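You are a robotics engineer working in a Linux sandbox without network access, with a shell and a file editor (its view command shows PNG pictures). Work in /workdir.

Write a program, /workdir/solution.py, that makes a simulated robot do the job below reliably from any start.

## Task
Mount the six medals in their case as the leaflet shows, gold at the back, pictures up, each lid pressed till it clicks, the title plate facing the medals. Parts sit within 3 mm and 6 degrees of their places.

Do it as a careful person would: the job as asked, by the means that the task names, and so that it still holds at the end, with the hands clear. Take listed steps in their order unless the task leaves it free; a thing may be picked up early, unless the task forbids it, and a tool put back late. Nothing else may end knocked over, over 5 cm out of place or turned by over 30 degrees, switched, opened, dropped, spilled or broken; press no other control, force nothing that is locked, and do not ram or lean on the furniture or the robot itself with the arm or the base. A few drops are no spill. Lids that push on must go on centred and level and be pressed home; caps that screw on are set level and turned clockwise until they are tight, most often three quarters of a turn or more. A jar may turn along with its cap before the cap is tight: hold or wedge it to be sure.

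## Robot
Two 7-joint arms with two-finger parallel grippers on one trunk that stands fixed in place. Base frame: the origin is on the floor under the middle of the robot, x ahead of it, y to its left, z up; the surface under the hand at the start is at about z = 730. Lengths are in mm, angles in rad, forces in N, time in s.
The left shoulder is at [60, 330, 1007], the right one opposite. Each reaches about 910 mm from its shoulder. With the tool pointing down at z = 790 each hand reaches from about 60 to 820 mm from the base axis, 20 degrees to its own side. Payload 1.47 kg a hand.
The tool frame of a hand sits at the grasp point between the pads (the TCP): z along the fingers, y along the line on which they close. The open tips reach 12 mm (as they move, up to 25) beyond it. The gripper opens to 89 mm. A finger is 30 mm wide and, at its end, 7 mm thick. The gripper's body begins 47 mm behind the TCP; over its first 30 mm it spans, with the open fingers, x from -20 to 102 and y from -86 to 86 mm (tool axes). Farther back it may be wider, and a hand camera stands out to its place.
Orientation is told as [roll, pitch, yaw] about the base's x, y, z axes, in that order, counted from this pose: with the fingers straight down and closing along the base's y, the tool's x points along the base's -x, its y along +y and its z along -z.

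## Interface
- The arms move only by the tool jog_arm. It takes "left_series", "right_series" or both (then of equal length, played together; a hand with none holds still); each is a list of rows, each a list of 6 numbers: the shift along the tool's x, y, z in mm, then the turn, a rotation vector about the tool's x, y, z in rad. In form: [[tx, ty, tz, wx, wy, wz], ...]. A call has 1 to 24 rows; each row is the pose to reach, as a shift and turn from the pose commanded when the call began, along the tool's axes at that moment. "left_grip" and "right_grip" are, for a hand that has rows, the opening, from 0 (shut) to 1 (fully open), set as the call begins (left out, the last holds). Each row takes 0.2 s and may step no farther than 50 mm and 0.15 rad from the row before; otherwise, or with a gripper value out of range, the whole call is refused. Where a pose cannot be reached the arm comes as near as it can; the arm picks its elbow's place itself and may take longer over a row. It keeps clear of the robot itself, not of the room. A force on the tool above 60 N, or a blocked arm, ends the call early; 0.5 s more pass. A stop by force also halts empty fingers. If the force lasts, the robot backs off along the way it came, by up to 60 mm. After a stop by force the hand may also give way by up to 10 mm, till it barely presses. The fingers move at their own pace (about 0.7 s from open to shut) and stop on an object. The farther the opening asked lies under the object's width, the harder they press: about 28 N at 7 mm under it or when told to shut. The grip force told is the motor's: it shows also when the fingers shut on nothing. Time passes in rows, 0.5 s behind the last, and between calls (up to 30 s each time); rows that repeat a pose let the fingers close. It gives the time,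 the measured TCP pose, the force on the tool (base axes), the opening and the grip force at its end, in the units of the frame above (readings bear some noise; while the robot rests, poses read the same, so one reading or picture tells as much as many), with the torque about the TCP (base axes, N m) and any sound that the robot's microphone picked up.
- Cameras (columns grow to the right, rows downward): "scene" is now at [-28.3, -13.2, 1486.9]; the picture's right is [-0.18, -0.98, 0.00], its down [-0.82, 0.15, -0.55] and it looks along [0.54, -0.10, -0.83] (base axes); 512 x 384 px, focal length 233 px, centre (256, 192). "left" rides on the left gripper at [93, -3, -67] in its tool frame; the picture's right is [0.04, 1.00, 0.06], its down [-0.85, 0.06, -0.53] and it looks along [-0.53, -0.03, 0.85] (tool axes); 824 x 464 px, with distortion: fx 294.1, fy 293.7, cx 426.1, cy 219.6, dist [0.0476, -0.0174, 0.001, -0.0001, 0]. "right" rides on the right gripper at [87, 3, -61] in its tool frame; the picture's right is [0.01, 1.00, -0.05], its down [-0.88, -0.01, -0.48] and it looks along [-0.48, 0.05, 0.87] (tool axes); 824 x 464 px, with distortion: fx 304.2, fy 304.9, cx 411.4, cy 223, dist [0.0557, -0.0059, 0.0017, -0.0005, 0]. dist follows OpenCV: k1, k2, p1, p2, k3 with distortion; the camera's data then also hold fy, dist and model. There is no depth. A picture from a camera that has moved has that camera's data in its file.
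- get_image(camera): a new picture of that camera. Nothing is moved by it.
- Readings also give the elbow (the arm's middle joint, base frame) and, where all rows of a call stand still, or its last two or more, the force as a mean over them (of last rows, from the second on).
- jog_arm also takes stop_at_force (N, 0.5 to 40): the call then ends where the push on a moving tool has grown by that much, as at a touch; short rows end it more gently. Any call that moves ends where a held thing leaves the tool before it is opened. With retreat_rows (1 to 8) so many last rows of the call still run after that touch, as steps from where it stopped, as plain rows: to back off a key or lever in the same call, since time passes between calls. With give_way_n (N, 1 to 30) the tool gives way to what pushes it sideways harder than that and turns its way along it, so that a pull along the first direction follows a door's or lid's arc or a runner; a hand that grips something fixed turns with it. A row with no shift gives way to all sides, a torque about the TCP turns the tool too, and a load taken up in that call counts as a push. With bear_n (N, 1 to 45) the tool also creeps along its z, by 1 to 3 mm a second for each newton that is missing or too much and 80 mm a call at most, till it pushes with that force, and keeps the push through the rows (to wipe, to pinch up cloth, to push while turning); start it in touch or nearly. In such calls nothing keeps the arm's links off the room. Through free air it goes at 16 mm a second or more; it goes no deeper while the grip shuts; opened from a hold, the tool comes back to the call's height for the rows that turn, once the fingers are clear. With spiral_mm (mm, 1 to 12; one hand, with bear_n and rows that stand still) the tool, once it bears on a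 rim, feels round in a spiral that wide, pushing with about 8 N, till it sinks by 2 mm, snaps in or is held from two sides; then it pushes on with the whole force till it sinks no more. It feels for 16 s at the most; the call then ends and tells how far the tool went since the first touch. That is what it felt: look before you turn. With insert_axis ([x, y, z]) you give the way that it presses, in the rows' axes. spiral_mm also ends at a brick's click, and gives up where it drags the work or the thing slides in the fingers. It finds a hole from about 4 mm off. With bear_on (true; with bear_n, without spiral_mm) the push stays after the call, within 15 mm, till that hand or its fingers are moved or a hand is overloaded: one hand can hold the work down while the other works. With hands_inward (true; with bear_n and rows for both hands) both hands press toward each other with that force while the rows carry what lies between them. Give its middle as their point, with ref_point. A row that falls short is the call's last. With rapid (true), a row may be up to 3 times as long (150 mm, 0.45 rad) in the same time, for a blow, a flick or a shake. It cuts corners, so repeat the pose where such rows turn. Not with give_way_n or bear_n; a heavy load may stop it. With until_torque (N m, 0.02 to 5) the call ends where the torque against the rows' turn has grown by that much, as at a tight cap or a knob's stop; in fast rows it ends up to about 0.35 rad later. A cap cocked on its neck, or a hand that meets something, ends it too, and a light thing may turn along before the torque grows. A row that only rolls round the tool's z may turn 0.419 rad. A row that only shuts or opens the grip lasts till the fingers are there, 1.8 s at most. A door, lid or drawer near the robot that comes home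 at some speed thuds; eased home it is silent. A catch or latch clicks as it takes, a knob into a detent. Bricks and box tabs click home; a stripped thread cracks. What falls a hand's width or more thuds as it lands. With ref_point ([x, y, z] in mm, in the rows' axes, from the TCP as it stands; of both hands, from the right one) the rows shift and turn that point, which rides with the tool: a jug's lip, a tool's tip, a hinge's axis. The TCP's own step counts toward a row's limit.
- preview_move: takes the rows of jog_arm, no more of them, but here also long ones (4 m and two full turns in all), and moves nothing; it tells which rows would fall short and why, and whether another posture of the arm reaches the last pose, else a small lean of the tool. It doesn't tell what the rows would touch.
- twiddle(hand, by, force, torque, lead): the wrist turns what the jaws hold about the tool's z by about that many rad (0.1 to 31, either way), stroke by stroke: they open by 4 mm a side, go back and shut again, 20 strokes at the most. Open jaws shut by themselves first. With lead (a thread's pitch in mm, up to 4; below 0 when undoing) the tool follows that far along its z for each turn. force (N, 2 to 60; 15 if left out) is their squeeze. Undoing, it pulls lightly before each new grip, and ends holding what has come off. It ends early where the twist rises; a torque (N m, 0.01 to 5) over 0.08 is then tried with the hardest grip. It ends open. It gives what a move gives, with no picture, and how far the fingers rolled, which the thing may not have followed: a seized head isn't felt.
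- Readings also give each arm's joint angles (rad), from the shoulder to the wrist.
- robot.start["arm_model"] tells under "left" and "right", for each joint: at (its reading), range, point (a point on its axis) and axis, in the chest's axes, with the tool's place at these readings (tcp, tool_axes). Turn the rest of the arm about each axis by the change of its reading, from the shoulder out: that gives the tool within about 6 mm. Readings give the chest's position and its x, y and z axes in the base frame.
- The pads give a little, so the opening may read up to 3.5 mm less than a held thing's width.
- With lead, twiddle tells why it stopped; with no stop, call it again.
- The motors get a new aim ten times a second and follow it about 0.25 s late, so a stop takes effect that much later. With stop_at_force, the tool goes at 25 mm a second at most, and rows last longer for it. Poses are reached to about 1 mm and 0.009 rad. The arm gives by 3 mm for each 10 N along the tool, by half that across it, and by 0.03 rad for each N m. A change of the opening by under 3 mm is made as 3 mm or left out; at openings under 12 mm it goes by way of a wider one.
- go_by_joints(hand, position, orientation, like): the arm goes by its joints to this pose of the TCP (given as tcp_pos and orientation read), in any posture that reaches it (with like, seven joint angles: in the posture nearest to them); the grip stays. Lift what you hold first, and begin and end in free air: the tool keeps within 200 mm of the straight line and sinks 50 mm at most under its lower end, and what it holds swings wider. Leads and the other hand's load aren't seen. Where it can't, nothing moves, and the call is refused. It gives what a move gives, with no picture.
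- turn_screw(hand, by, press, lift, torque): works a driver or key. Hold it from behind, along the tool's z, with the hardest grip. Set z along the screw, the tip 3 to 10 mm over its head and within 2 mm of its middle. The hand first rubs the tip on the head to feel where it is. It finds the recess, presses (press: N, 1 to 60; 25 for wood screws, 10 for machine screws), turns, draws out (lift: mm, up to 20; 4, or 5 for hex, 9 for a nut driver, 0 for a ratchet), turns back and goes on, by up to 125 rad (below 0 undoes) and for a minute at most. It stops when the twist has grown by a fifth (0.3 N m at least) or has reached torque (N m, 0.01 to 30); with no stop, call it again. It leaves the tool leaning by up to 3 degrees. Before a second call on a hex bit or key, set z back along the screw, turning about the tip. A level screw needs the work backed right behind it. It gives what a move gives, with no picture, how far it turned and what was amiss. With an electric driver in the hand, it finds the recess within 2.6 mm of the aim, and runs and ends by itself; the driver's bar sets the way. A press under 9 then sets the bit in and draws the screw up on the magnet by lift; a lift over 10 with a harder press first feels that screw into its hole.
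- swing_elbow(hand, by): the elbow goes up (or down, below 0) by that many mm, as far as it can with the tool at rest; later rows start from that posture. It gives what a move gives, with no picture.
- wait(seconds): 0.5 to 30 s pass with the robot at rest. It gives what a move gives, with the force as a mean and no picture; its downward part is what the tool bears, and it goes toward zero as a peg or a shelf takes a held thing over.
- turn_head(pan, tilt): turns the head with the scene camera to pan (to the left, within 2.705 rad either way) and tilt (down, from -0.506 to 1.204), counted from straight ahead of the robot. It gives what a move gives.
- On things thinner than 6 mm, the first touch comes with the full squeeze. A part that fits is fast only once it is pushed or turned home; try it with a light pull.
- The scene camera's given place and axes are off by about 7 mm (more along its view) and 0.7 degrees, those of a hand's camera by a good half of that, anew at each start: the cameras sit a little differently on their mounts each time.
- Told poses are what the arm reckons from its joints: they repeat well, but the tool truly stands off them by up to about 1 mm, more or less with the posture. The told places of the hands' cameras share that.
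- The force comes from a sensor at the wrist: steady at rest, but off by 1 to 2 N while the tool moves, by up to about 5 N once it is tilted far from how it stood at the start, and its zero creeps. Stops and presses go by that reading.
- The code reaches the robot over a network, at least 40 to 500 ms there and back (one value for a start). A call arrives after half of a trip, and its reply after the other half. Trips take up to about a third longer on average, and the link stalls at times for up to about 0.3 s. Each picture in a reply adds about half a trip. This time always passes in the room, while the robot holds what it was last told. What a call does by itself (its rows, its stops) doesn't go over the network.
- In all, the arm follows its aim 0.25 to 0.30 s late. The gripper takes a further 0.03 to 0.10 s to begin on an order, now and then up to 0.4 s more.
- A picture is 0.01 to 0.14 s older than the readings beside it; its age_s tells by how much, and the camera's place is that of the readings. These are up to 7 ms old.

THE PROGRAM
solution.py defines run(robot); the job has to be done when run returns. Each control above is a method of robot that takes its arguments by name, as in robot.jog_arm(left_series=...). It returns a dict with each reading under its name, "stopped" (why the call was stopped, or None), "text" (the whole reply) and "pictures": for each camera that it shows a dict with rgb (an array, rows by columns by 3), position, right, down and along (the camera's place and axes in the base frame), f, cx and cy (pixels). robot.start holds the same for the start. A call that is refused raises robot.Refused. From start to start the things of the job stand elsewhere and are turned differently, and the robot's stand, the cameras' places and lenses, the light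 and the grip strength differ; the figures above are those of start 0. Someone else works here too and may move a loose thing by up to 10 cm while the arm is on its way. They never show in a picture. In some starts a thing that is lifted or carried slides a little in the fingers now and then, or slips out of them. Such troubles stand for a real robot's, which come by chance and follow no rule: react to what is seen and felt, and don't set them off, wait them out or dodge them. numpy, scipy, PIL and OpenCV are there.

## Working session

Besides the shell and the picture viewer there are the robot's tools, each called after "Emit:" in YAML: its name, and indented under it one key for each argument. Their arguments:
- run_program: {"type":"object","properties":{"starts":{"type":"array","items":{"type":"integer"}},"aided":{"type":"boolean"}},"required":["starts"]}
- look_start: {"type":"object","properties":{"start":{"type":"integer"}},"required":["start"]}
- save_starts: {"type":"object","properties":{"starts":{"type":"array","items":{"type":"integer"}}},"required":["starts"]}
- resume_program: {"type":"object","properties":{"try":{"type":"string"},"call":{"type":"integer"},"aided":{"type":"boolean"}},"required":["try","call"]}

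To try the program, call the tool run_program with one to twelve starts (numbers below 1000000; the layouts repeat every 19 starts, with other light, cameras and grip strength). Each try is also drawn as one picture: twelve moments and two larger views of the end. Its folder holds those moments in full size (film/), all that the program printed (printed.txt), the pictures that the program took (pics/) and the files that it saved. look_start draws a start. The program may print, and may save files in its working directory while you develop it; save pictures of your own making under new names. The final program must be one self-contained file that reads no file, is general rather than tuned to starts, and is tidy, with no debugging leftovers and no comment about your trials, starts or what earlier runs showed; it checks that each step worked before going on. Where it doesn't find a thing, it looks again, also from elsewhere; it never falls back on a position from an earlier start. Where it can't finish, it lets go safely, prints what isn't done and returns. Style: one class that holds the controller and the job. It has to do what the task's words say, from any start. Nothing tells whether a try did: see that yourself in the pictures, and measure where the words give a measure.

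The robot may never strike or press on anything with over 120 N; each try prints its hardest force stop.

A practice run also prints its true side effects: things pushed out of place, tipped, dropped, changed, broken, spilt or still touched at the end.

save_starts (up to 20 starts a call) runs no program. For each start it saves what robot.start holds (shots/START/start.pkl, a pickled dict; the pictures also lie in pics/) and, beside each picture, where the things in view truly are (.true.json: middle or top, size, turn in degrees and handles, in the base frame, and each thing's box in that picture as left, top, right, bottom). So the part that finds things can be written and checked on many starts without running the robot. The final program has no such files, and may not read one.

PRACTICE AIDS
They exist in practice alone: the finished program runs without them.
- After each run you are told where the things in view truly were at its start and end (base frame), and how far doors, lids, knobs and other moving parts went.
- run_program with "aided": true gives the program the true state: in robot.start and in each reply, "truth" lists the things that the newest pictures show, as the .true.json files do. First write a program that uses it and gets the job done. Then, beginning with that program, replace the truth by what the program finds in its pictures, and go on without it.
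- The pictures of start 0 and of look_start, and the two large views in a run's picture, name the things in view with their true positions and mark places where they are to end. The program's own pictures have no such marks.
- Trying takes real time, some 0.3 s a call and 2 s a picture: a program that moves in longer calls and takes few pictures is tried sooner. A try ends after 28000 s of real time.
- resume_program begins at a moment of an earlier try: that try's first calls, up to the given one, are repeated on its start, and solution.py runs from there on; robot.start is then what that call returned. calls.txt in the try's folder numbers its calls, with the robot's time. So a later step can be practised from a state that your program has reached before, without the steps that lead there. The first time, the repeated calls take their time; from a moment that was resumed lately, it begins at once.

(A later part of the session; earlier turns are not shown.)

```bash
cd /workdir && cat dev/p1_vision.py
```

```text
"""Mounts six medals in their case: capsules, gold, silver, lids, title plate.

Lengths are in mm and angles in rad. The set's measures are given for scale 1;
the scale itself, all heights and the cameras' errors are measured in each run.
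"""
from contextlib import suppress
from itertools import product
from types import SimpleNamespace

import cv2
import numpy as np
from scipy.ndimage import gaussian_filter1d, maximum_filter
from scipy.optimize import least_squares
from scipy.spatial.transform import Rotation

# The robot.
SIDE = {"left": 1, "right": -1}
FINGERS_DOWN = np.diag([-1.0, 1.0, -1.0])
UP = np.array([0.0, 0.0, 1.0])
FULL_OPENING = 88.8
FINGER_HALF_WIDTH = 15.5
SHOULDER = np.array([60.0, 330.0, 1007.0])
TOOL_LENGTH = 247.0
WRIST_OFFSET = 76.0
ARM_REACH = 638.0
WRIST_RANGE = (0.3, 5.6)
ELBOW_UP = [-1.93, 0.88, 2.18, 2.22, -0.68, 1.54, -2.34]

# The case. Its frame lies in the middle of its top, x toward the slot.
CASE_HALF = np.array([90.0, 120.0])
CASE_HEIGHT = 17.3
HOLE_DEPTH = 4.8
HOLE_X = {"gold": 25.15, "silver": -48.35}
HOLE_Y = (75.4, -3.93, -77.44)
HOLE_RADIUS = (27.21, 23.37, 19.54)
SLOT = np.array([76.43, 0.0, 10.45])
BLOCK_HALF_LENGTH = 55.5

# The mat on which the set is laid out, measured from the case's place on it.
MAT_OUTLINE = np.array([[-188.0, -424.0], [139.0, 424.0]])
MAT_THICKNESS = 12.0
PEDESTALS = [(-118.0, side * y) for side in (1, -1) for y in (193.0, 275.0, 357.0)]
PEDESTAL_HEIGHT = 8.6
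RAILS = [(-145.5, y) for y in (-28.0, -14.0, 0.0, 14.0, 28.0)]

# The parts; sizes are counted from large to small.
SIZES = ("large", "medium", "small")
METALS = ("gold", "silver")
CAPSULE_RADIUS = (26.9, 23.05, 19.2)
MEDAL_RADIUS = (21.15, 17.3, 13.45)
HEIGHT = {"capsule": 12.5, "lid": 7.8, "gold": 3.85, "silver": 3.85}
SHOULDER_HEIGHT = 7.7
SEAT_HEIGHT = {"capsule": 0.0, "lid": 9.0, "gold": 6.6, "silver": 6.6}
PLATE_HALF = np.array([2.0, 48.5, 17.5])
PLATE_SEAT_HEIGHT = 18.2
TITLE_HEIGHT = 6.2
HOLES = tuple(product(METALS, range(3)))

# How far a held part stands out below the finger tips.
PROTRUSION = {"capsule": 2.4, "lid": 0.0, "gold": -2.6, "silver": -2.6, "plate": 16.0}

# The medals' pictures, upright: lighthouse, harbour and mountains.
TONES = "#*+-:."
PICTURES = """\
           :-:--:                        ::::::                        ::::::
        **-:::-::---                  ::::::::::::                  ::::::::::::
      ..::::::::::::--              ....::::::::::::              ...::--:.:::::::
     :....:::::::::::--            ......::::::::::::            .....:::...:::::::
    -::*++*-::::::::::::          ::::::::::::::::::::          :::::::::...::::::::
   --::----::::::::::::::        ::::::::::::::::::::::        :::::::::.....::::::::
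  ::--::..::::::::::::::::      ::::::::::::::::::::::::      :-::::::::......::::::::
  ::::::..::::::::::::::-:      ::::::::::::::::::::::::      :::::::::--:..-:::::::::
 :::::::..:::::::::::---:::    :::::::::::::::::::::::::.    :::::::::-++-.:++-::::::::
 :::::::..::::::::------:::    :::*-:-:::::-::::::::::::.    ::::::::-++++--+++-:::::::
 :::::::..:::::::::----::::    +++#*-*-:-:+#-::::::::::..    ::::::::-++++++++++-::::::
:::::::----:::::::::::::::::  -**+++*#*+#+**+:::::::::::::  :::--:::-+++++++++++-:::::::
:::::::+##*:::::::::::::::::  -.:-++-++*#*+++-------------  :::++-::+++++++++++++-::---:
:::::::*##*:::::::::::::::::  :::-*++*++*++*+----------+--  ::-+++--++++++++++++++:-++-:
:::::::*##*:::::::::::::::::  :+:-*++#++#++#+-+---------:-  :-++++++++++++++++++++-++++-
:::::::-+++:::::::::::::::::  -+--*++*++*++*+++-++++---::-  :-++++++++++++++++++++++++++
:-*+:::....:::::::::::::-:::  ++++++++++++++++-:++++++-:.+  -+++++++++++++++++++++++++++
 ###*--...:-++++++++++++--+    +++++++-++++++-:.-+++++::.    ++++++++++++++++++++++++++
 ::::++...:+******+*****-:+    +--+++++++++++::.:+++++-+-    ++++++++++++++++++++++++++
 .-:.++....+***++++****+***    ++++++++++++++::.:+++++*##    ++++++++++++++++++++++++++
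  #+.**....+****+*********      ++++++++++++-:-..-++++++      ++++++++++++++++++++++++
  #+-**----*#*************      ********#*++-:-..:++++++      ++++++++++++++++++++**++
   #*###########*********        #**###*#*++::-..:+++++        +++*++++++++++**++***+
    ####*#######**++****          ++**++**+***#*+++-++          ++#*+++++*+++#*++*#*
     **##########++++++            +**++*++*#####*+++            +#*++++**+--#+--##
      ##*########***+*              *+++*+++*+**++++              #+---:+*:::#-.-#
        **########**                  ++*+++++++++                  .:+:+#:.:#+.
           ######                        ++++++                        :+#-.:
"""


# ---------------------------------------------------------------- geometry

def apart(a, b):
    """The level distance between points."""
    return np.linalg.norm(np.asarray(a)[..., :2] - np.asarray(b)[..., :2], axis=-1)


def unit(v):
    return v / np.maximum(np.linalg.norm(v, axis=-1, keepdims=True), 1e-9)


def wrapped(angle):
    return (angle + np.pi) % (2 * np.pi) - np.pi


def turned(vector):
    return cv2.Rodrigues(np.array(vector, float))[0]


def about_z(angle):
    return turned([0.0, 0.0, angle])


def tool_axes(yaw, pitch=0.0, roll=0.0):
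    return about_z(yaw) @ turned([0.0, pitch, 0.0]) @ turned([roll, 0.0, 0.0]) @ FINGERS_DOWN


def tool_angles(axes):
    return Rotation.from_matrix(axes @ FINGERS_DOWN).as_euler("xyz")[::-1]


def tip_length(opening):
    """How far the finger tips reach beyond the TCP; they swing on links."""
    return np.sqrt(55.0 ** 2 - (opening / 2 - 9.2) ** 2) - 29.7


def axes_of(pose):
    """A pose is x, y, z, yaw, pitch and roll."""
    return tool_axes(*pose[3:])


def shifted(pose, shift):
    return np.r_[pose[:3] + shift, pose[3:]]


def lifted(pose, height):
    return shifted(pose, height * UP)


def from_tool(pose, points):
    return pose[:3] + points @ axes_of(pose).T


def pose_for(point, offset, *angles):
    """The pose that brings `offset`, given in the tool's frame, to `point`."""
    return np.r_[point - tool_axes(*angles) @ offset, angles, 0.0, 0.0][:6]


def path_through(poses, step):
    """The poses with as many between them as a row's limits ask."""
    path = poses[:1]
    for pose in poses[1:]:
        change = pose - path[-1]
        count = max(np.linalg.norm(change[:3]) / step, abs(change[3:]).sum() / 0.14)
        path += list(np.linspace(path[-1], pose, int(np.ceil(count - 1e-6)) + 1)[1:])
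    return path


def tip_height(pose, opening):
    """The height of the fingers' lowest corner."""
    return pose[2] - tip_length(opening) * np.cos(pose[4]) - FINGER_HALF_WIDTH * abs(np.sin(pose[4]))


def hold_point(opening, pitch, protrusion):
    """Where a level part's underside lies in a hand that leans by `pitch`."""
    along = np.clip(-200 * pitch, -9.0, 9.0)
    corner = (FINGER_HALF_WIDTH - abs(along)) * abs(np.sin(pitch))
    drop = protrusion if protrusion < 0 else protrusion + corner
    return np.array([along, 0.0, tip_length(opening)]) - drop * UP @ tool_axes(0.0, pitch)


def bearing(hand, point):
    return np.arctan2(point[1] - hand.shoulder[1], point[0] - hand.shoulder[0])


def wrist_turn(hand, pose):
    """How far the last joint stands from the end of its travel."""
    return hand.side * (pose[3] - bearing(hand, pose))


def unwound(hand, pose):
    """The same pose with the yaw that the last joint can get to."""
    turns = np.floor((wrist_turn(hand, pose) + 0.4) / (2 * np.pi))
    return pose - [0, 0, 0, hand.side * 2 * np.pi * turns, 0, 0]


def overreach(hand, pose):
    """By how much the wrist would lie too far from the shoulder."""
    along = axes_of(pose)[:, 2]
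    to_shoulder = hand.shoulder - pose[:3] + TOOL_LENGTH * along
    axial = to_shoulder @ along
    return np.hypot(np.linalg.norm(to_shoulder - axial * along) - WRIST_OFFSET, axial) - ARM_REACH


def reaches(hand, pose):
    return (WRIST_RANGE[0] <= wrist_turn(hand, pose) <= WRIST_RANGE[1]
            and max(overreach(hand, pose), overreach(hand, lifted(pose, 40))) <= 0)


def drawn_in(hand, pose):
    """The pose, moved toward the shoulder till it is in reach."""
    inward = unit((hand.shoulder - pose[:3]) * [1, 1, 0])
    for _ in range(4):
        pose = shifted(pose, inward * max(overreach(hand, pose), 0))
    return pose


def leaning(hand, point, opening, yaw):
    """A pose with the finger tips at a point, leaning no more than the reach asks."""
    poses = [pose_for(point, hold_point(opening, pitch, 0.0), yaw, pitch) for pitch in np.arange(0.0, -0.46, -0.04)]
    return unwound(hand, min(poses, key=lambda pose: max(overreach(hand, pose), -2)))


def box(low, high):
    return np.array(list(product(*zip(low, high))), float)


def ring(count):
    """Radial and tangential unit vectors round the z axis."""
    a = (np.arange(count) + 0.5) * 2 * np.pi / count
    return np.c_[np.cos(a), np.sin(a), 0 * a], np.c_[-np.sin(a), np.cos(a), 0 * a]


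def rectangle(half, spacing):
    """Points, tangents and outward normals along a level rectangle."""
    rows = []
    for out in np.array([[1.0, 0, 0], [0, 1.0, 0], [-1.0, 0, 0], [0, -1.0, 0]]):
        along = np.cross(UP, out)
        depth, length = abs(out[:2]) @ half, abs(along[:2]) @ half
        for t in np.linspace(1.5 - length, length - 1.5, max(3, int(2 * length / spacing))):
            rows.append((out * depth + along * t, along, out))
    return tuple(np.array(rows).transpose(1, 0, 2))


# ----------------------------------------------------------------- cameras

def make_view(picture):
    u, _, vt = np.linalg.svd([picture["right"], picture["down"], picture["along"]])
    rgb = np.asarray(picture["rgb"], np.float32)
    return SimpleNamespace(
        rgb=rgb, eye=np.array(picture["position"], float), axes=u @ vt,
        focal=np.array([picture["f"], picture.get("fy", picture["f"])]),
        centre=np.array([picture["cx"], picture["cy"]]),
        dist=np.array(picture.get("dist", np.zeros(5)), float),
        free=np.pad(np.ones(np.subtract(rgb.shape[:2], 8), np.uint8), 4), layers={})


def corrected(view, error):
    """The view with its camera shifted and turned along its own axes."""
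    return SimpleNamespace(**{**vars(view), "eye": view.eye + error[:3] @ view.axes,
                              "axes": turned(error[3:6]).T @ view.axes})


def project(view, points):
    q = (points - view.eye) @ view.axes.T
    x, y = (q[..., i] / np.maximum(q[..., 2], 1.0) for i in (0, 1))
    k1, k2, p1, p2, k3 = view.dist
    r = x * x + y * y
    near = np.minimum(r, 3.6)
    gain, fade = 1 + near * (k1 + near * (k2 + near * k3)), near / np.maximum(r, 1e-9)
    bent = [x * gain + fade * (2 * p1 * x * y + p2 * (r + 2 * x * x)),
            y * gain + fade * (2 * p2 * x * y + p1 * (r + 2 * y * y))]
    return np.stack(bent, -1) * view.focal + view.centre


def sample(image, pixels, how=cv2.INTER_LINEAR):
    grid = np.clip(pixels, -100, 2000).astype(np.float32)
    if grid.ndim == 2:
        return cv2.remap(image, grid[None], None, how)[0]
    return cv2.remap(image, grid, None, how)


def in_sight(view, points):
    return sample(view.free, project(view, points), cv2.INTER_NEAREST) > 0


def without(view, *solids):
    """The view with all that these convex solids cover masked out."""
    free = view.free.copy()
    for corners in solids:
        hull = cv2.convexHull(np.round(project(view, corners)).astype(np.int32))
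        cv2.fillConvexPoly(free, hull, 0)
        cv2.polylines(free, [hull], True, 0, 5)
    return SimpleNamespace(**{**vars(view), "free": free})


def finger_solids(opening):
    """Boxes round the pads, their backs and their links, in the tool's frame."""
    y, tip = opening / 2, tip_length(opening)
    links = np.r_[box((-17, y + 1, tip - 45), (17, y + 22, tip - 38)),
                  box((-17, 8, -50), (17, 75, -49))]
    finger = [box((-16, y, tip - 45), (16, y + 7.5, tip)),
              box((-10, y, tip - 45), (10, y + 15, tip - 1)), links]
    return [corners * [1, side, 1] for corners in finger for side in (1, -1)]


def plane_grid(origin, rows, columns, half, step):
    """Points of a plane as a picture: `rows` points up in it, `columns` to its left."""
    a, b = (np.arange(int(h / step), -int(h / step) - 1, -1) * step for h in half)
    return origin + a[:, None, None] * rows + b[None, :, None] * columns


def level_grid(origin, half, step, yaw=0.0):
    axes = about_z(yaw)
    return plane_grid(origin, axes[:, 0], axes[:, 1], half, step)


def peaks_of(image, size, least):
    """The rows and columns of an image's peaks, the highest first."""
    peaks = np.argwhere((image == maximum_filter(image, size)) & (image > least))
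    return sorted(map(tuple, peaks), key=lambda at: -image[at])


def layer(view, name):
    """A picture in which things of this kind stand out as bright."""
    if name not in view.layers:
        r, g, b = cv2.split(view.rgb)
        recipes = {
            "case": lambda: 100 * np.log((b + 12) / (np.maximum(r, g) + 12)),
            "mat": lambda: 100 * np.log((g + 12) / (0.6 * r + 0.4 * b + 12)),
            "capsule": lambda: 90 * np.log(np.minimum(np.minimum(r, 1.3 * g), 1.7 * b) + 30),
            "lid": lambda: -60 * np.log(np.maximum(np.maximum(r, g), b) + 25),
            "plate": lambda: 100 * np.log((r + 6) / (0.5 * (g + b) + 6)),
            "brass": lambda: np.log((r + 10) / (b + 30) ** 0.3),
            "light": lambda: np.log((r + g) / 2 + 8)}
        view.layers[name] = recipes[name]()
    return view.layers[name]


# ------------------------------------------------------- fitting to edges

def find_edges(view, name, points, tangents, outward, reach):
    """Looks for edges within `reach` pixels of a model's points.

    With a layer's name it takes those where the layer falls off outward,
    without one any change of colour.
    """
    pixels = project(view, points)
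    along = unit(project(view, points + 0.1 * tangents) - pixels)
    normal = np.c_[along[:, 1], -along[:, 0]]
    normal[((project(view, points + 0.1 * outward) - pixels) * normal).sum(1) < 0] *= -1
    steps = np.arange(-reach - 2.5, reach + 2.6, 0.5)
    lines = pixels[:, None] + steps[:, None] * normal[:, None]
    image = layer(view, name) if name else view.rgb
    profile = sum(sample(image, lines + k * along[:, None], cv2.INTER_CUBIC) for k in (-1, 0, 1))
    slope = gaussian_filter1d(profile, 1.3 + reach / 10, axis=1, order=1) * 2 / 3
    slope = -slope if name else np.linalg.norm(slope, axis=2)
    peaks = (slope >= np.roll(slope, 1, 1)) & (slope > np.roll(slope, -1, 1)) & (abs(steps) <= reach)
    best = (peaks * slope * np.exp(-0.5 * (steps / reach) ** 2)).argmax(1).clip(1, len(steps) - 2)
    rows = np.arange(len(points))
    a, b, c = (slope[rows, best + k] for k in (-1, 0, 1))
    offset = steps[best] + np.clip(0.25 * (a - c) / np.minimum(a - 2 * b + c, -1e-6), -0.5, 0.5)
    found = pixels + offset[:, None] * normal
    free = sample(view.free, pixels, cv2.INTER_NEAREST) > 0
    return SimpleNamespace(pixels=found, normal=normal, offset=offset, free=free,
< truncated lines 361-467 >
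...ror / [30, 30, 30, 0.1, 0.1, 0.1], [2 * (case[4] - 1), 5 * (case[2] - (top or case[2]))]]
        for view, seen in zip(views, sightings):
            true = corrected(view, error)
            rays = (marks_of(seen) - view.eye) @ view.axes.T @ true.axes
            rows.append((true.eye + rays * case[4] / seen[4] - marks_of(case)).ravel())
        return np.concatenate(rows)

    best = least_squares(misfit, np.r_[np.zeros(6), sightings[-1]], x_scale="jac", loss="soft_l1", f_scale=0.3)
    return best.x[:6], best.x[6:], best.fun.std()


def search_case(view, near, half, scales):
    """Finds the blue top with its six holes on the level plane through `near`."""
    step = 2.5
    grid = level_grid(np.array(near, float), half, step)
    valid = in_sight(view, grid)
    blue = sample(layer(view, "case"), project(view, grid))
    if valid.sum() < 3000:
        return None
    low, high = np.percentile(blue[valid], 25), np.sort(blue[valid])[-1500]
    evidence = (np.clip((blue - low) / max(high - low, 10.0) * 4 - 2.2, -1, 1) * valid).astype(np.float32)
    patch = level_grid(np.zeros(3), (150, 165), step)
    best = (0.3, None)
    for scale, yaw in product(scales, np.arange(-0.5, 0.51, 0.04)):
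        local = (patch @ about_z(yaw))[..., :2] / scale
        beyond = (abs(local) - CASE_HALF).max(-1)
        shape = np.where(beyond < 0, 1.0, -1.0) * (beyond < 15)
        for metal, size in HOLES:
            shape[np.linalg.norm(local - [HOLE_X[metal], HOLE_Y[size]], axis=-1) < HOLE_RADIUS[size]] = -1
        match = cv2.filter2D(evidence, -1, shape.astype(np.float32), borderType=cv2.BORDER_CONSTANT)
        score = match.max() / abs(shape).sum()
        if score > best[0]:
            best = (score, np.r_[grid[np.unravel_index(match.argmax(), match.shape)], yaw, scale, 0, 0])
    return best[1]


# ------------------------------------------------------------- round parts

def radius_of(kind, size):
    return (MEDAL_RADIUS if kind in METALS else CAPSULE_RADIUS)[size]


def part_axes(values):
    """A part's axes from its x, y, z, two slants and turn."""
    return turned([*values[3:5], 0.0]) @ about_z(values[5])


def disc_model(kind, size, scale, floor):
    """The outline and the inner rim of a capsule or a lid, as far as they lie over `floor`."""
    r, h = CAPSULE_RADIUS[size], HEIGHT[kind]
    if kind == "capsule":
        profile = [(0, 0), (r - 0.9, 0), (r, 1.5), (r, SHOULDER_HEIGHT), (r - 3.25, h), (r - 4.65, h), (r - 4.65, 8)]
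        polarity, always = [1, 1, 1, 1, -1], [0, 0, 1, 0, 0]
    else:
        profile = [(0, 0), (r - 0.05, 0), (r - 0.05, h - 0.4), (r - 0.5, h), (r - 4.85, h), (r - 4.85, h - 0.6), (r, h - 0.6)]
        polarity, always = [1, 1, 1, -1, -1], [0] * 5
    profile = (np.array(profile) - [0, h / 2]) * scale
    faces = unit(np.diff(profile, axis=0)[:, ::-1] * [1, -1])
    radial, tangent = ring(64)
    points, before, after = (np.vstack([a * radial + b * UP for a, b in rows])
                             for rows in (profile[1:-1], faces[:-1], faces[1:]))
    tangents, outward = np.tile(tangent, (5, 1)), np.vstack([sign * radial for sign in polarity])

    def model(values, view):
        axes = part_axes(values)
        to_eye = (view.eye - values[:3]) @ axes - points
        first, second = (to_eye * before).sum(1) > 0, (to_eye * after).sum(1) > 0
        visible = (first != second) | (second & (np.repeat(always, 64) > 0))
        placed = points @ axes.T + values[:3]
        return placed, tangents @ axes.T, outward @ axes.T, visible & (placed[:, 2] > floor)
    return model


def find_discs(view, origin, half, scale):
    """Lists the round things on the level plane through `origin`."""
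    grid = level_grid(origin, half, 1.0)
    pixels = project(view, grid)
    valid = cv2.erode(sample(view.free, pixels, cv2.INTER_NEAREST), np.ones((3, 3))) > 0
    valid &= unit(view.eye - grid)[..., 2] > 0.5
    colour = np.log(cv2.GaussianBlur(sample(view.rgb, pixels), (0, 0), 0.8) + 15)
    across, down = (cv2.Sobel(colour, -1, *order, scale=1 / 8) for order in ((1, 0), (0, 1)))
    energy = (across ** 2 + down ** 2).sum(-1) + 0.035 ** 2
    double = [((across ** 2 - down ** 2).sum(-1) / energy * valid).astype(np.float32),
              (2 * (across * down).sum(-1) / energy * valid).astype(np.float32)]
    radii = np.arange(11.0, 30.0) * scale
    row, column = np.mgrid[-33:34, -33:34]
    angle, rounds = 2 * np.arctan2(row, column), []
    for radius in radii:
        band = np.exp(-0.5 * ((np.hypot(row, column) - radius) / 0.7) ** 2)
        rounds.append(sum(cv2.filter2D(part, -1, band * wave(angle) / band.sum())
                          for part, wave in zip(double, (np.cos, np.sin))))
    rounds = np.array(rounds)
    best = rounds.max(0)
    discs = []
    for i, j in peaks_of(best * valid, 15, 0.5):
        around = rounds[:, max(i - 2, 0):i + 3, max(j - 2, 0):j + 3].max((1, 2))
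        radius = radii[around > 0.8 * best[i, j]].max()
        if all(np.linalg.norm(grid[i, j] - d.centre) > 0.8 * max(radius, d.radius) for d in discs):
            discs.append(SimpleNamespace(centre=grid[i, j].copy(), radius=radius, score=best[i, j], view=view))
    return discs


def fit_medal(views, size, scale, start, spread):
    """Fits a medal's x, y, z, two slants and turn to the picture on its face.

    The result's `score` is the correlation with that picture.
    """
    rows = [line.ljust(90)[30 * size:30 * size + 28] for line in PICTURES.splitlines()]
    tones = np.array([[TONES.find(sign) for sign in row] for row in rows])
    x, y = (13.5 - np.argwhere(tones >= 0).T) * 1.6 / 28
    shading = np.linalg.qr(np.array([x ** i * y ** j for i in range(4) for j in range(4 - i)]).T)[0]
    face = (np.c_[x, y, 0 * x] * MEDAL_RADIUS[size] + UP * HEIGHT["gold"] / 2) * scale

    def detail(values):
        return unit(values - values @ shading @ shading.T)

    def seen(view, points):
        return detail(sample(layer(view, "light"), project(view, points)))

    def misfit(at):
        points = face @ part_axes(at).T + at[:3]
        return np.concatenate([seen(view, points) - picture for view in views]) * 20

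    picture = detail(tones[tones >= 0])
    start, spread = np.r_[start[:5], 0.0], np.r_[spread, 1.0]
    turns = np.radians(np.arange(-180, 180, 5))
    faces = np.array([face @ part_axes([*start[:5], turn]).T for turn in turns]) + start[:3]
    shifts = level_grid(np.zeros(3), (3, 3), 1).reshape(-1, 3) * MEDAL_RADIUS[size] * 0.07
    scores = np.array([seen(views[0], faces + shift) @ picture for shift in shifts])
    shift, turn = np.unravel_index(scores.argmax(), scores.shape)
    start[5] = turns[turn]
    values = start + np.r_[shifts[shift], 0, 0, 0]
    ray = np.r_[unit(views[0].eye - values[:3]), 0, 0, 0]
    values = min((values + ray * depth for depth in np.linspace(-2.5, 2.5, 31) * spread[2]),
                 key=lambda at: np.linalg.norm(misfit(at)))
    nudges = np.diag([0.15, 0.15, 0.15, 0.02, 0.02, 0.02])
    for _ in range(10):
        slopes = np.array([(misfit(values + n) - misfit(values - n)) / (2 * n.sum()) for n in nudges])
        values = values - np.linalg.solve(slopes @ slopes.T + np.diag(spread ** -2),
                                          slopes @ misfit(values) + (values - start) / spread ** 2)
    return SimpleNamespace(values=values, score=1 - (misfit(values) ** 2).sum() / (800 * len(views)))


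def fit_part(views, kind, size, scale, start, spread, reaches=(8, 4), floor=0.0):
    if kind in METALS:
        return fit_medal(views, size, scale, start, spread)
    stages = [(kind, reach) for reach in (*reaches, 2)] + [(None, 1.5)]
    return fit(disc_model(kind, size, scale, floor), views, [*start[:5], 0], [*spread, 0], stages)


def colour_at(view, centre, radius):
    """The logarithm of a circle's colour, set against the mat's to take out the light."""
    green = layer(view, "mat")[::6, ::6]
    mat = view.rgb[::6, ::6][green >= np.percentile(green, 92)]
    circle = sample(view.rgb, project(view, centre + radius * ring(40)[0]))
    return np.log((np.median(circle, axis=0) + 4) / (np.median(mat, axis=0) + 4))


def identify(views, disc, scale):
    """Tells which part a round thing is and how it lies, or None."""
    _, green, blue = colour_at(views[0], disc.centre, 0.6 * disc.radius)
    kinds = ("capsule", "lid", "gold" if green - blue > 0.17 else "silver")
    options, depth = [], 8.0 if len(views) > 1 else 2.0
    for slant in (np.zeros(2), *(0.35 * ring(6)[0][:, :2])):
        for kind, size in product(kinds, range(3)):
            radius = radius_of(kind, size) * scale
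            if abs(radius + 1 - disc.radius) > 5:
                continue
            start = [*disc.centre, *slant]
            if kind not in METALS:
                start = fit_part(views, kind, size, scale, start, [8, 8, depth, 0.02, 0.02], (16, 10, 6)).values
            found = fit_part(views, kind, size, scale, start, [8, 8, depth, 0.3, 0.3], (6, 4, 3))
            tone = colour_at(views[0], found.values[:3] + HEIGHT[kind] / 2 * UP, radius - 3.3)[1]
            log("   option", kind, size, found.values, found.score, tone, green - blue)  #dbg
            if {"capsule": tone > 0.15, "lid": tone < -0.3}.get(kind, found.score > 0.5):
                options.append(SimpleNamespace(kind=kind, size=size, radius=radius, centre=found.values[:3],
                                               slant=found.values[3:5], turn=found.values[5], score=found.score))
                options[-1].tone, options[-1].yellow = tone, green - blue  #dbg
        if any(part.score > 0.72 for part in options):
            break
    return max(options, key=lambda part: part.score + 0.3 * (part.kind in METALS and part.score > 0.62), default=None)


def bare_spots(view, ground, half, room):
    """Points of the mat that have so much bare mat all round them."""
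    grid = level_grid(ground, half, 3.0)
    valid = in_sight(view, grid)
    green = sample(cv2.GaussianBlur(layer(view, "mat"), (0, 0), 1.5), project(view, grid))
    bare = valid & (green > np.percentile(green[valid], 75) - 18)
    return grid[::4, ::4][cv2.distanceTransform(np.pad(bare, 1).astype(np.uint8), cv2.DIST_L2, 5)[1:-1:4, 1:-1:4] > room / 3]


# --------------------------------------------------------- the title plate

def fit_plate(view, rough, scale):
    """Measures the standing plate on its top edge, seen from over one end; the edge's length tells its height."""
    half = PLATE_HALF * scale
    options = []
    for turn in rough[5] + np.arange(-0.12, 0.12, 0.005):
        across, along, _ = about_z(turn).T
        patch = plane_grid(rough[:3] + half[2] * UP, along * 10, across, (4.4, 12), 0.2)
        slope = np.tanh(25 * gaussian_filter1d(sample(layer(view, "brass"), project(view, patch)), 2, order=1))
        ridge = (slope[:, :-20] - slope[:, 20:]).mean(0) / 2
        options.append((ridge.max(), turn, patch[len(patch) // 2, 10 + ridge.argmax()], across, along))
    contrast, turn, middle, across, along = max(options, key=lambda option: option[0])
    line = plane_grid(middle, along * np.sign((view.eye - middle) @ along), across, (66, 1), 0.2)
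    colour = sample(view.rgb, project(view, line)).mean(1)
    change = gaussian_filter1d(colour, 3, axis=0, order=1) / gaussian_filter1d(colour + 30, 15, axis=0)
    near, far = np.indices((len(line), len(line)))
    ends = change[near, 0] * np.linalg.norm(change, axis=1)[far] * (abs((far - near) * 0.1 / half[1] - 1) < 0.05)
    near, far = line[list(np.unravel_index(ends.argmax(), ends.shape))].mean(1)
    log("   plate edge", contrast, np.sqrt(ends.max()) * 100)  #dbg
    if contrast < 0.62 or ends.max() < 0.01 ** 2:
        return None
    top = view.eye + ((near + far) / 2 - view.eye) * 2 * half[1] / apart(near, far)
    return np.r_[top - half[2] * UP, 0.0, 0.0, turn]


def search_plate(views, ground, board):
    """Lists the likeliest places, on the mat near `ground`, of a brass sheet that stands on its edge."""
    grid, scale = level_grid(ground, (150, 200), 1.5), board[4]
    on_mat = outside(board, *MAT_OUTLINE, grid) < -3

    def brass(height):
        points = grid + height * scale * UP
        seen = np.array([in_sight(view, points) for view in views])
        colour = np.array([sample(layer(view, "plate"), project(view, points)) for view in views])
        plain = np.array([np.percentile(c[s], 25) if s.any() else 0 for c, s in zip(colour, seen)])
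        votes = np.clip((colour - plain[:, None, None] - 25) / 30, 0, 1)
        return np.where(seen, votes, 1).min(0) * (seen.sum(0) > 1)

    evidence = (brass(18) + brass(24) + brass(30)) / 3 - brass(46) / 2
    patch, turns, matches = level_grid(np.zeros(3), (63, 63), 1.5), np.radians(np.arange(-90, 90, 2)), []
    for turn in turns:
        x, y, _ = (patch @ about_z(turn) / scale).transpose(2, 0, 1)
        strips = [(abs(x - at) < PLATE_HALF[0]) & (abs(y) < PLATE_HALF[1]) for at in (0, 9, -9)]
        middle, *sides = (cv2.filter2D(evidence, -1, strip / strip.sum()) for strip in strips)
        matches.append((middle - np.maximum(*sides).clip(0)) * on_mat)
    best, which = np.max(matches, axis=0), np.argmax(matches, axis=0)
    log("   plate search", [(best[at], grid[at], turns[which[at]]) for at in peaks_of(best, 21, 0.15)[:3]])  #dbg
    return [np.r_[grid[at] + PLATE_HALF[2] * scale * UP, 0.0, 0.0, turns[which[at]]]
            for at in peaks_of(best, 21, 0.15)[:3]]


def lettering(view, values, scale):
    """How much fine detail the plate's face shows at the height of the title."""
    axes = part_axes(values) * scale
    side = np.sign((view.eye - values[:3]) @ axes[:, 0])
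    band = plane_grid(values[:3] + axes @ [side * PLATE_HALF[0], 0.0, TITLE_HEIGHT], axes[:, 2], axes[:, 1], (2.5, 38), 0.5)
    light = sample(layer(view, "light"), project(view, band))
    return np.percentile(abs(gaussian_filter1d(light, 1.2) - gaussian_filter1d(light, 8)), 70)


def plate_offset(view, centre, axes, scale):
    """How far the outermost corner of a held plate, at the end that its y points to, lies from where it should."""
    end = centre + axes[:, 1] * PLATE_HALF[1] * scale
    corner = end - axes[:, 2] * PLATE_HALF[2] * scale * np.sign((view.eye - end) @ axes[:, 1] - 18)
    patch = plane_grid(corner, axes[:, 1], axes[:, 0], (3.5, 3.0), 0.1)
    light = np.exp(sample(layer(view, "light"), project(view, patch)))
    rise = cv2.blur(gaussian_filter1d(light / light.max(), 4, axis=0, order=1), (39, 1))[:, 20:-20]
    log("   plate end", rise.max() * 10)  #dbg
    return (patch[:, 20:-20][np.unravel_index(rise.argmax(), rise.shape)] - corner) * (rise.max() > 0.008)


def plate_pose(hand, held, foot, turn, lean=0.0):
    """The pose that sets the held plate's foot on a point, its top leaning toward its lettered side."""
    axes = about_z(turn) @ turned([0.0, lean, 0.0]) @ held.axes.T
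    return unwound(hand, pose_for(foot, held.centre - held.axes[:, 2] * held.height / 2, *tool_angles(axes)))
```

```bash
cd /workdir && sed -n 358,470p dev/p1_vision.py
```

```text
    found = pixels + offset[:, None] * normal
    free = sample(view.free, pixels, cv2.INTER_NEAREST) > 0
    return SimpleNamespace(pixels=found, normal=normal, offset=offset, free=free,
                           good=free & peaks[rows, best] & (b > 1.8))


def edge_errors(view, points, edges):
    good = edges.good
    return ((project(view, points[good]) - edges.pixels[good]) * edges.normal[good]).sum(1)


def fit(model, views, start, spread, stages):
    """Fits model(values, view) -> points, tangents, outward, visible to the views.

    `spread` tells how far each value may stray from `start` (0 holds it) and
    `stages` lists the layers and search widths. The result's `score` is the
    share of the visible outline that lies on an edge.
    """
    start, spread = np.array(start, float), np.array(spread, float)
    values, loose = start.copy(), np.flatnonzero(spread)

    def observe(name, reach):
        found = []
        for view in views:
            *outline, visible = model(values, view)
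            edges = find_edges(view, name, *outline, reach)
            edges.good &= visible
            edges.free &= visible
            found.append(edges)
        return found

    def errors(at):
        return np.concatenate([edge_errors(v, model(at, v)[0], e) for v, e in zip(views, seen)])

    for name, reach in stages:
        seen = observe(name, reach)
        base = errors(values)
        nudges = np.diag(spread * 1e-3)[loose]
        slopes = np.array([errors(values + nudge) - base for nudge in nudges]).T * 1e3
        strayed, step = (values - start)[loose] / spread[loose], np.zeros(len(loose))
        for width in reach * np.array([1.0, 0.6, 0.4, 0.25, 0.25]):
            weighted = slopes.T / (1 + ((base + slopes @ step) / width) ** 2) ** 2
            step = -np.linalg.solve(weighted @ slopes + np.eye(len(loose)), weighted @ base + strayed)
        values[loose] += step * spread[loose]
    seen = observe(stages[-1][0], 2.5)
    hits = sum(np.exp(-0.5 * (e.offset[e.good] / 0.8) ** 2).sum() for e in seen)
    count = sum(e.free.sum() for e in seen)
    return SimpleNamespace(values=values, score=hits / max(count, 12), edges=seen)


# ---------------------------------------------------------------- the case

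def case_frame(values):
    """Origin and scaled axes from x, y, z, yaw, scale and two slants."""
    return values[:3], turned([*values[5:7], 0.0]) @ about_z(values[3]) * values[4]


def on_case(values, x, y, z=0.0):
    origin, axes = case_frame(values)
    return origin + axes @ [x, y, z]


def hole_centre(case, hole, height=0.0):
    return on_case(case, HOLE_X[hole[0]], HOLE_Y[hole[1]], height)


def outside(values, low, high, points):
    """How far points lie outside a rectangle that is given in the case's frame."""
    local = ((points - values[:3]) @ about_z(values[3]))[..., :2]
    return np.maximum(local - np.multiply(high, values[4]), np.multiply(low, values[4]) - local).max(-1)


def case_model(filled, with_walls):
    """The edges of the case's blue top; `filled` names holes that hold a capsule."""
    radial, tangent = ring(48)
    pieces = [(*rectangle(CASE_HALF, 4.0), "border")]
    for metal, size in HOLES:
        rim = [HOLE_X[metal], HOLE_Y[size], 0.0] + HOLE_RADIUS[size] * radial
        pieces.append((rim, tangent, -radial, "filled" if (metal, size) in filled else "empty"))
    points, tangents, outward = (np.vstack([piece[i] for piece in pieces]) for i in range(3))
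    role = np.concatenate([[piece[3]] * len(piece[0]) for piece in pieces])
    border, empty = role == "border", role == "empty"
    behind_block = (points[:, 0] > SLOT[0]) & (abs(points[:, 1]) < BLOCK_HALF_LENGTH + 12)

    def model(values, view):
        origin, axes = case_frame(values)
        placed, out = points @ axes.T + origin, outward @ axes.T
        facing = (unit(view.eye - placed) * out).sum(1)
        placed[(border | with_walls) & (facing > 0)] -= HOLE_DEPTH * axes[:, 2]
        return placed, tangents @ axes.T, out, (border | empty | (facing < -0.3)) & ~behind_block
    return model


def fit_case(view, start, spread, filled=(), reaches=(8, 4)):
    """Fits first to where the blue ends, then to the holes' sharper rims."""
    rough = fit(case_model(filled, True), [view], start, spread, [("case", reach) for reach in reaches])
    return fit(case_model(filled, False), [view], rough.values, spread, [(None, 2), (None, 1.5)])


def hand_eye(views, sightings, top=None):
    """The camera's error and the case's pose and scale that make all sightings agree."""
    marks = box((-60, -80, 0), (60, 80, 0))[::2]

    def marks_of(case):
        origin, axes = case_frame(case)
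        return origin + marks @ axes.T

    def misfit(values):
        error, case = values[:6], values[6:]
        rows = [error / [30, 30, 30, 0.1, 0.1, 0.1], [2 * (case[4] - 1), 5 * (case[2] - (top or case[2]))]]
        for view, seen in zip(views, sightings):
            true = corrected(view, error)
            rays = (marks_of(seen) - view.eye) @ view.axes.T @ true.axes
```

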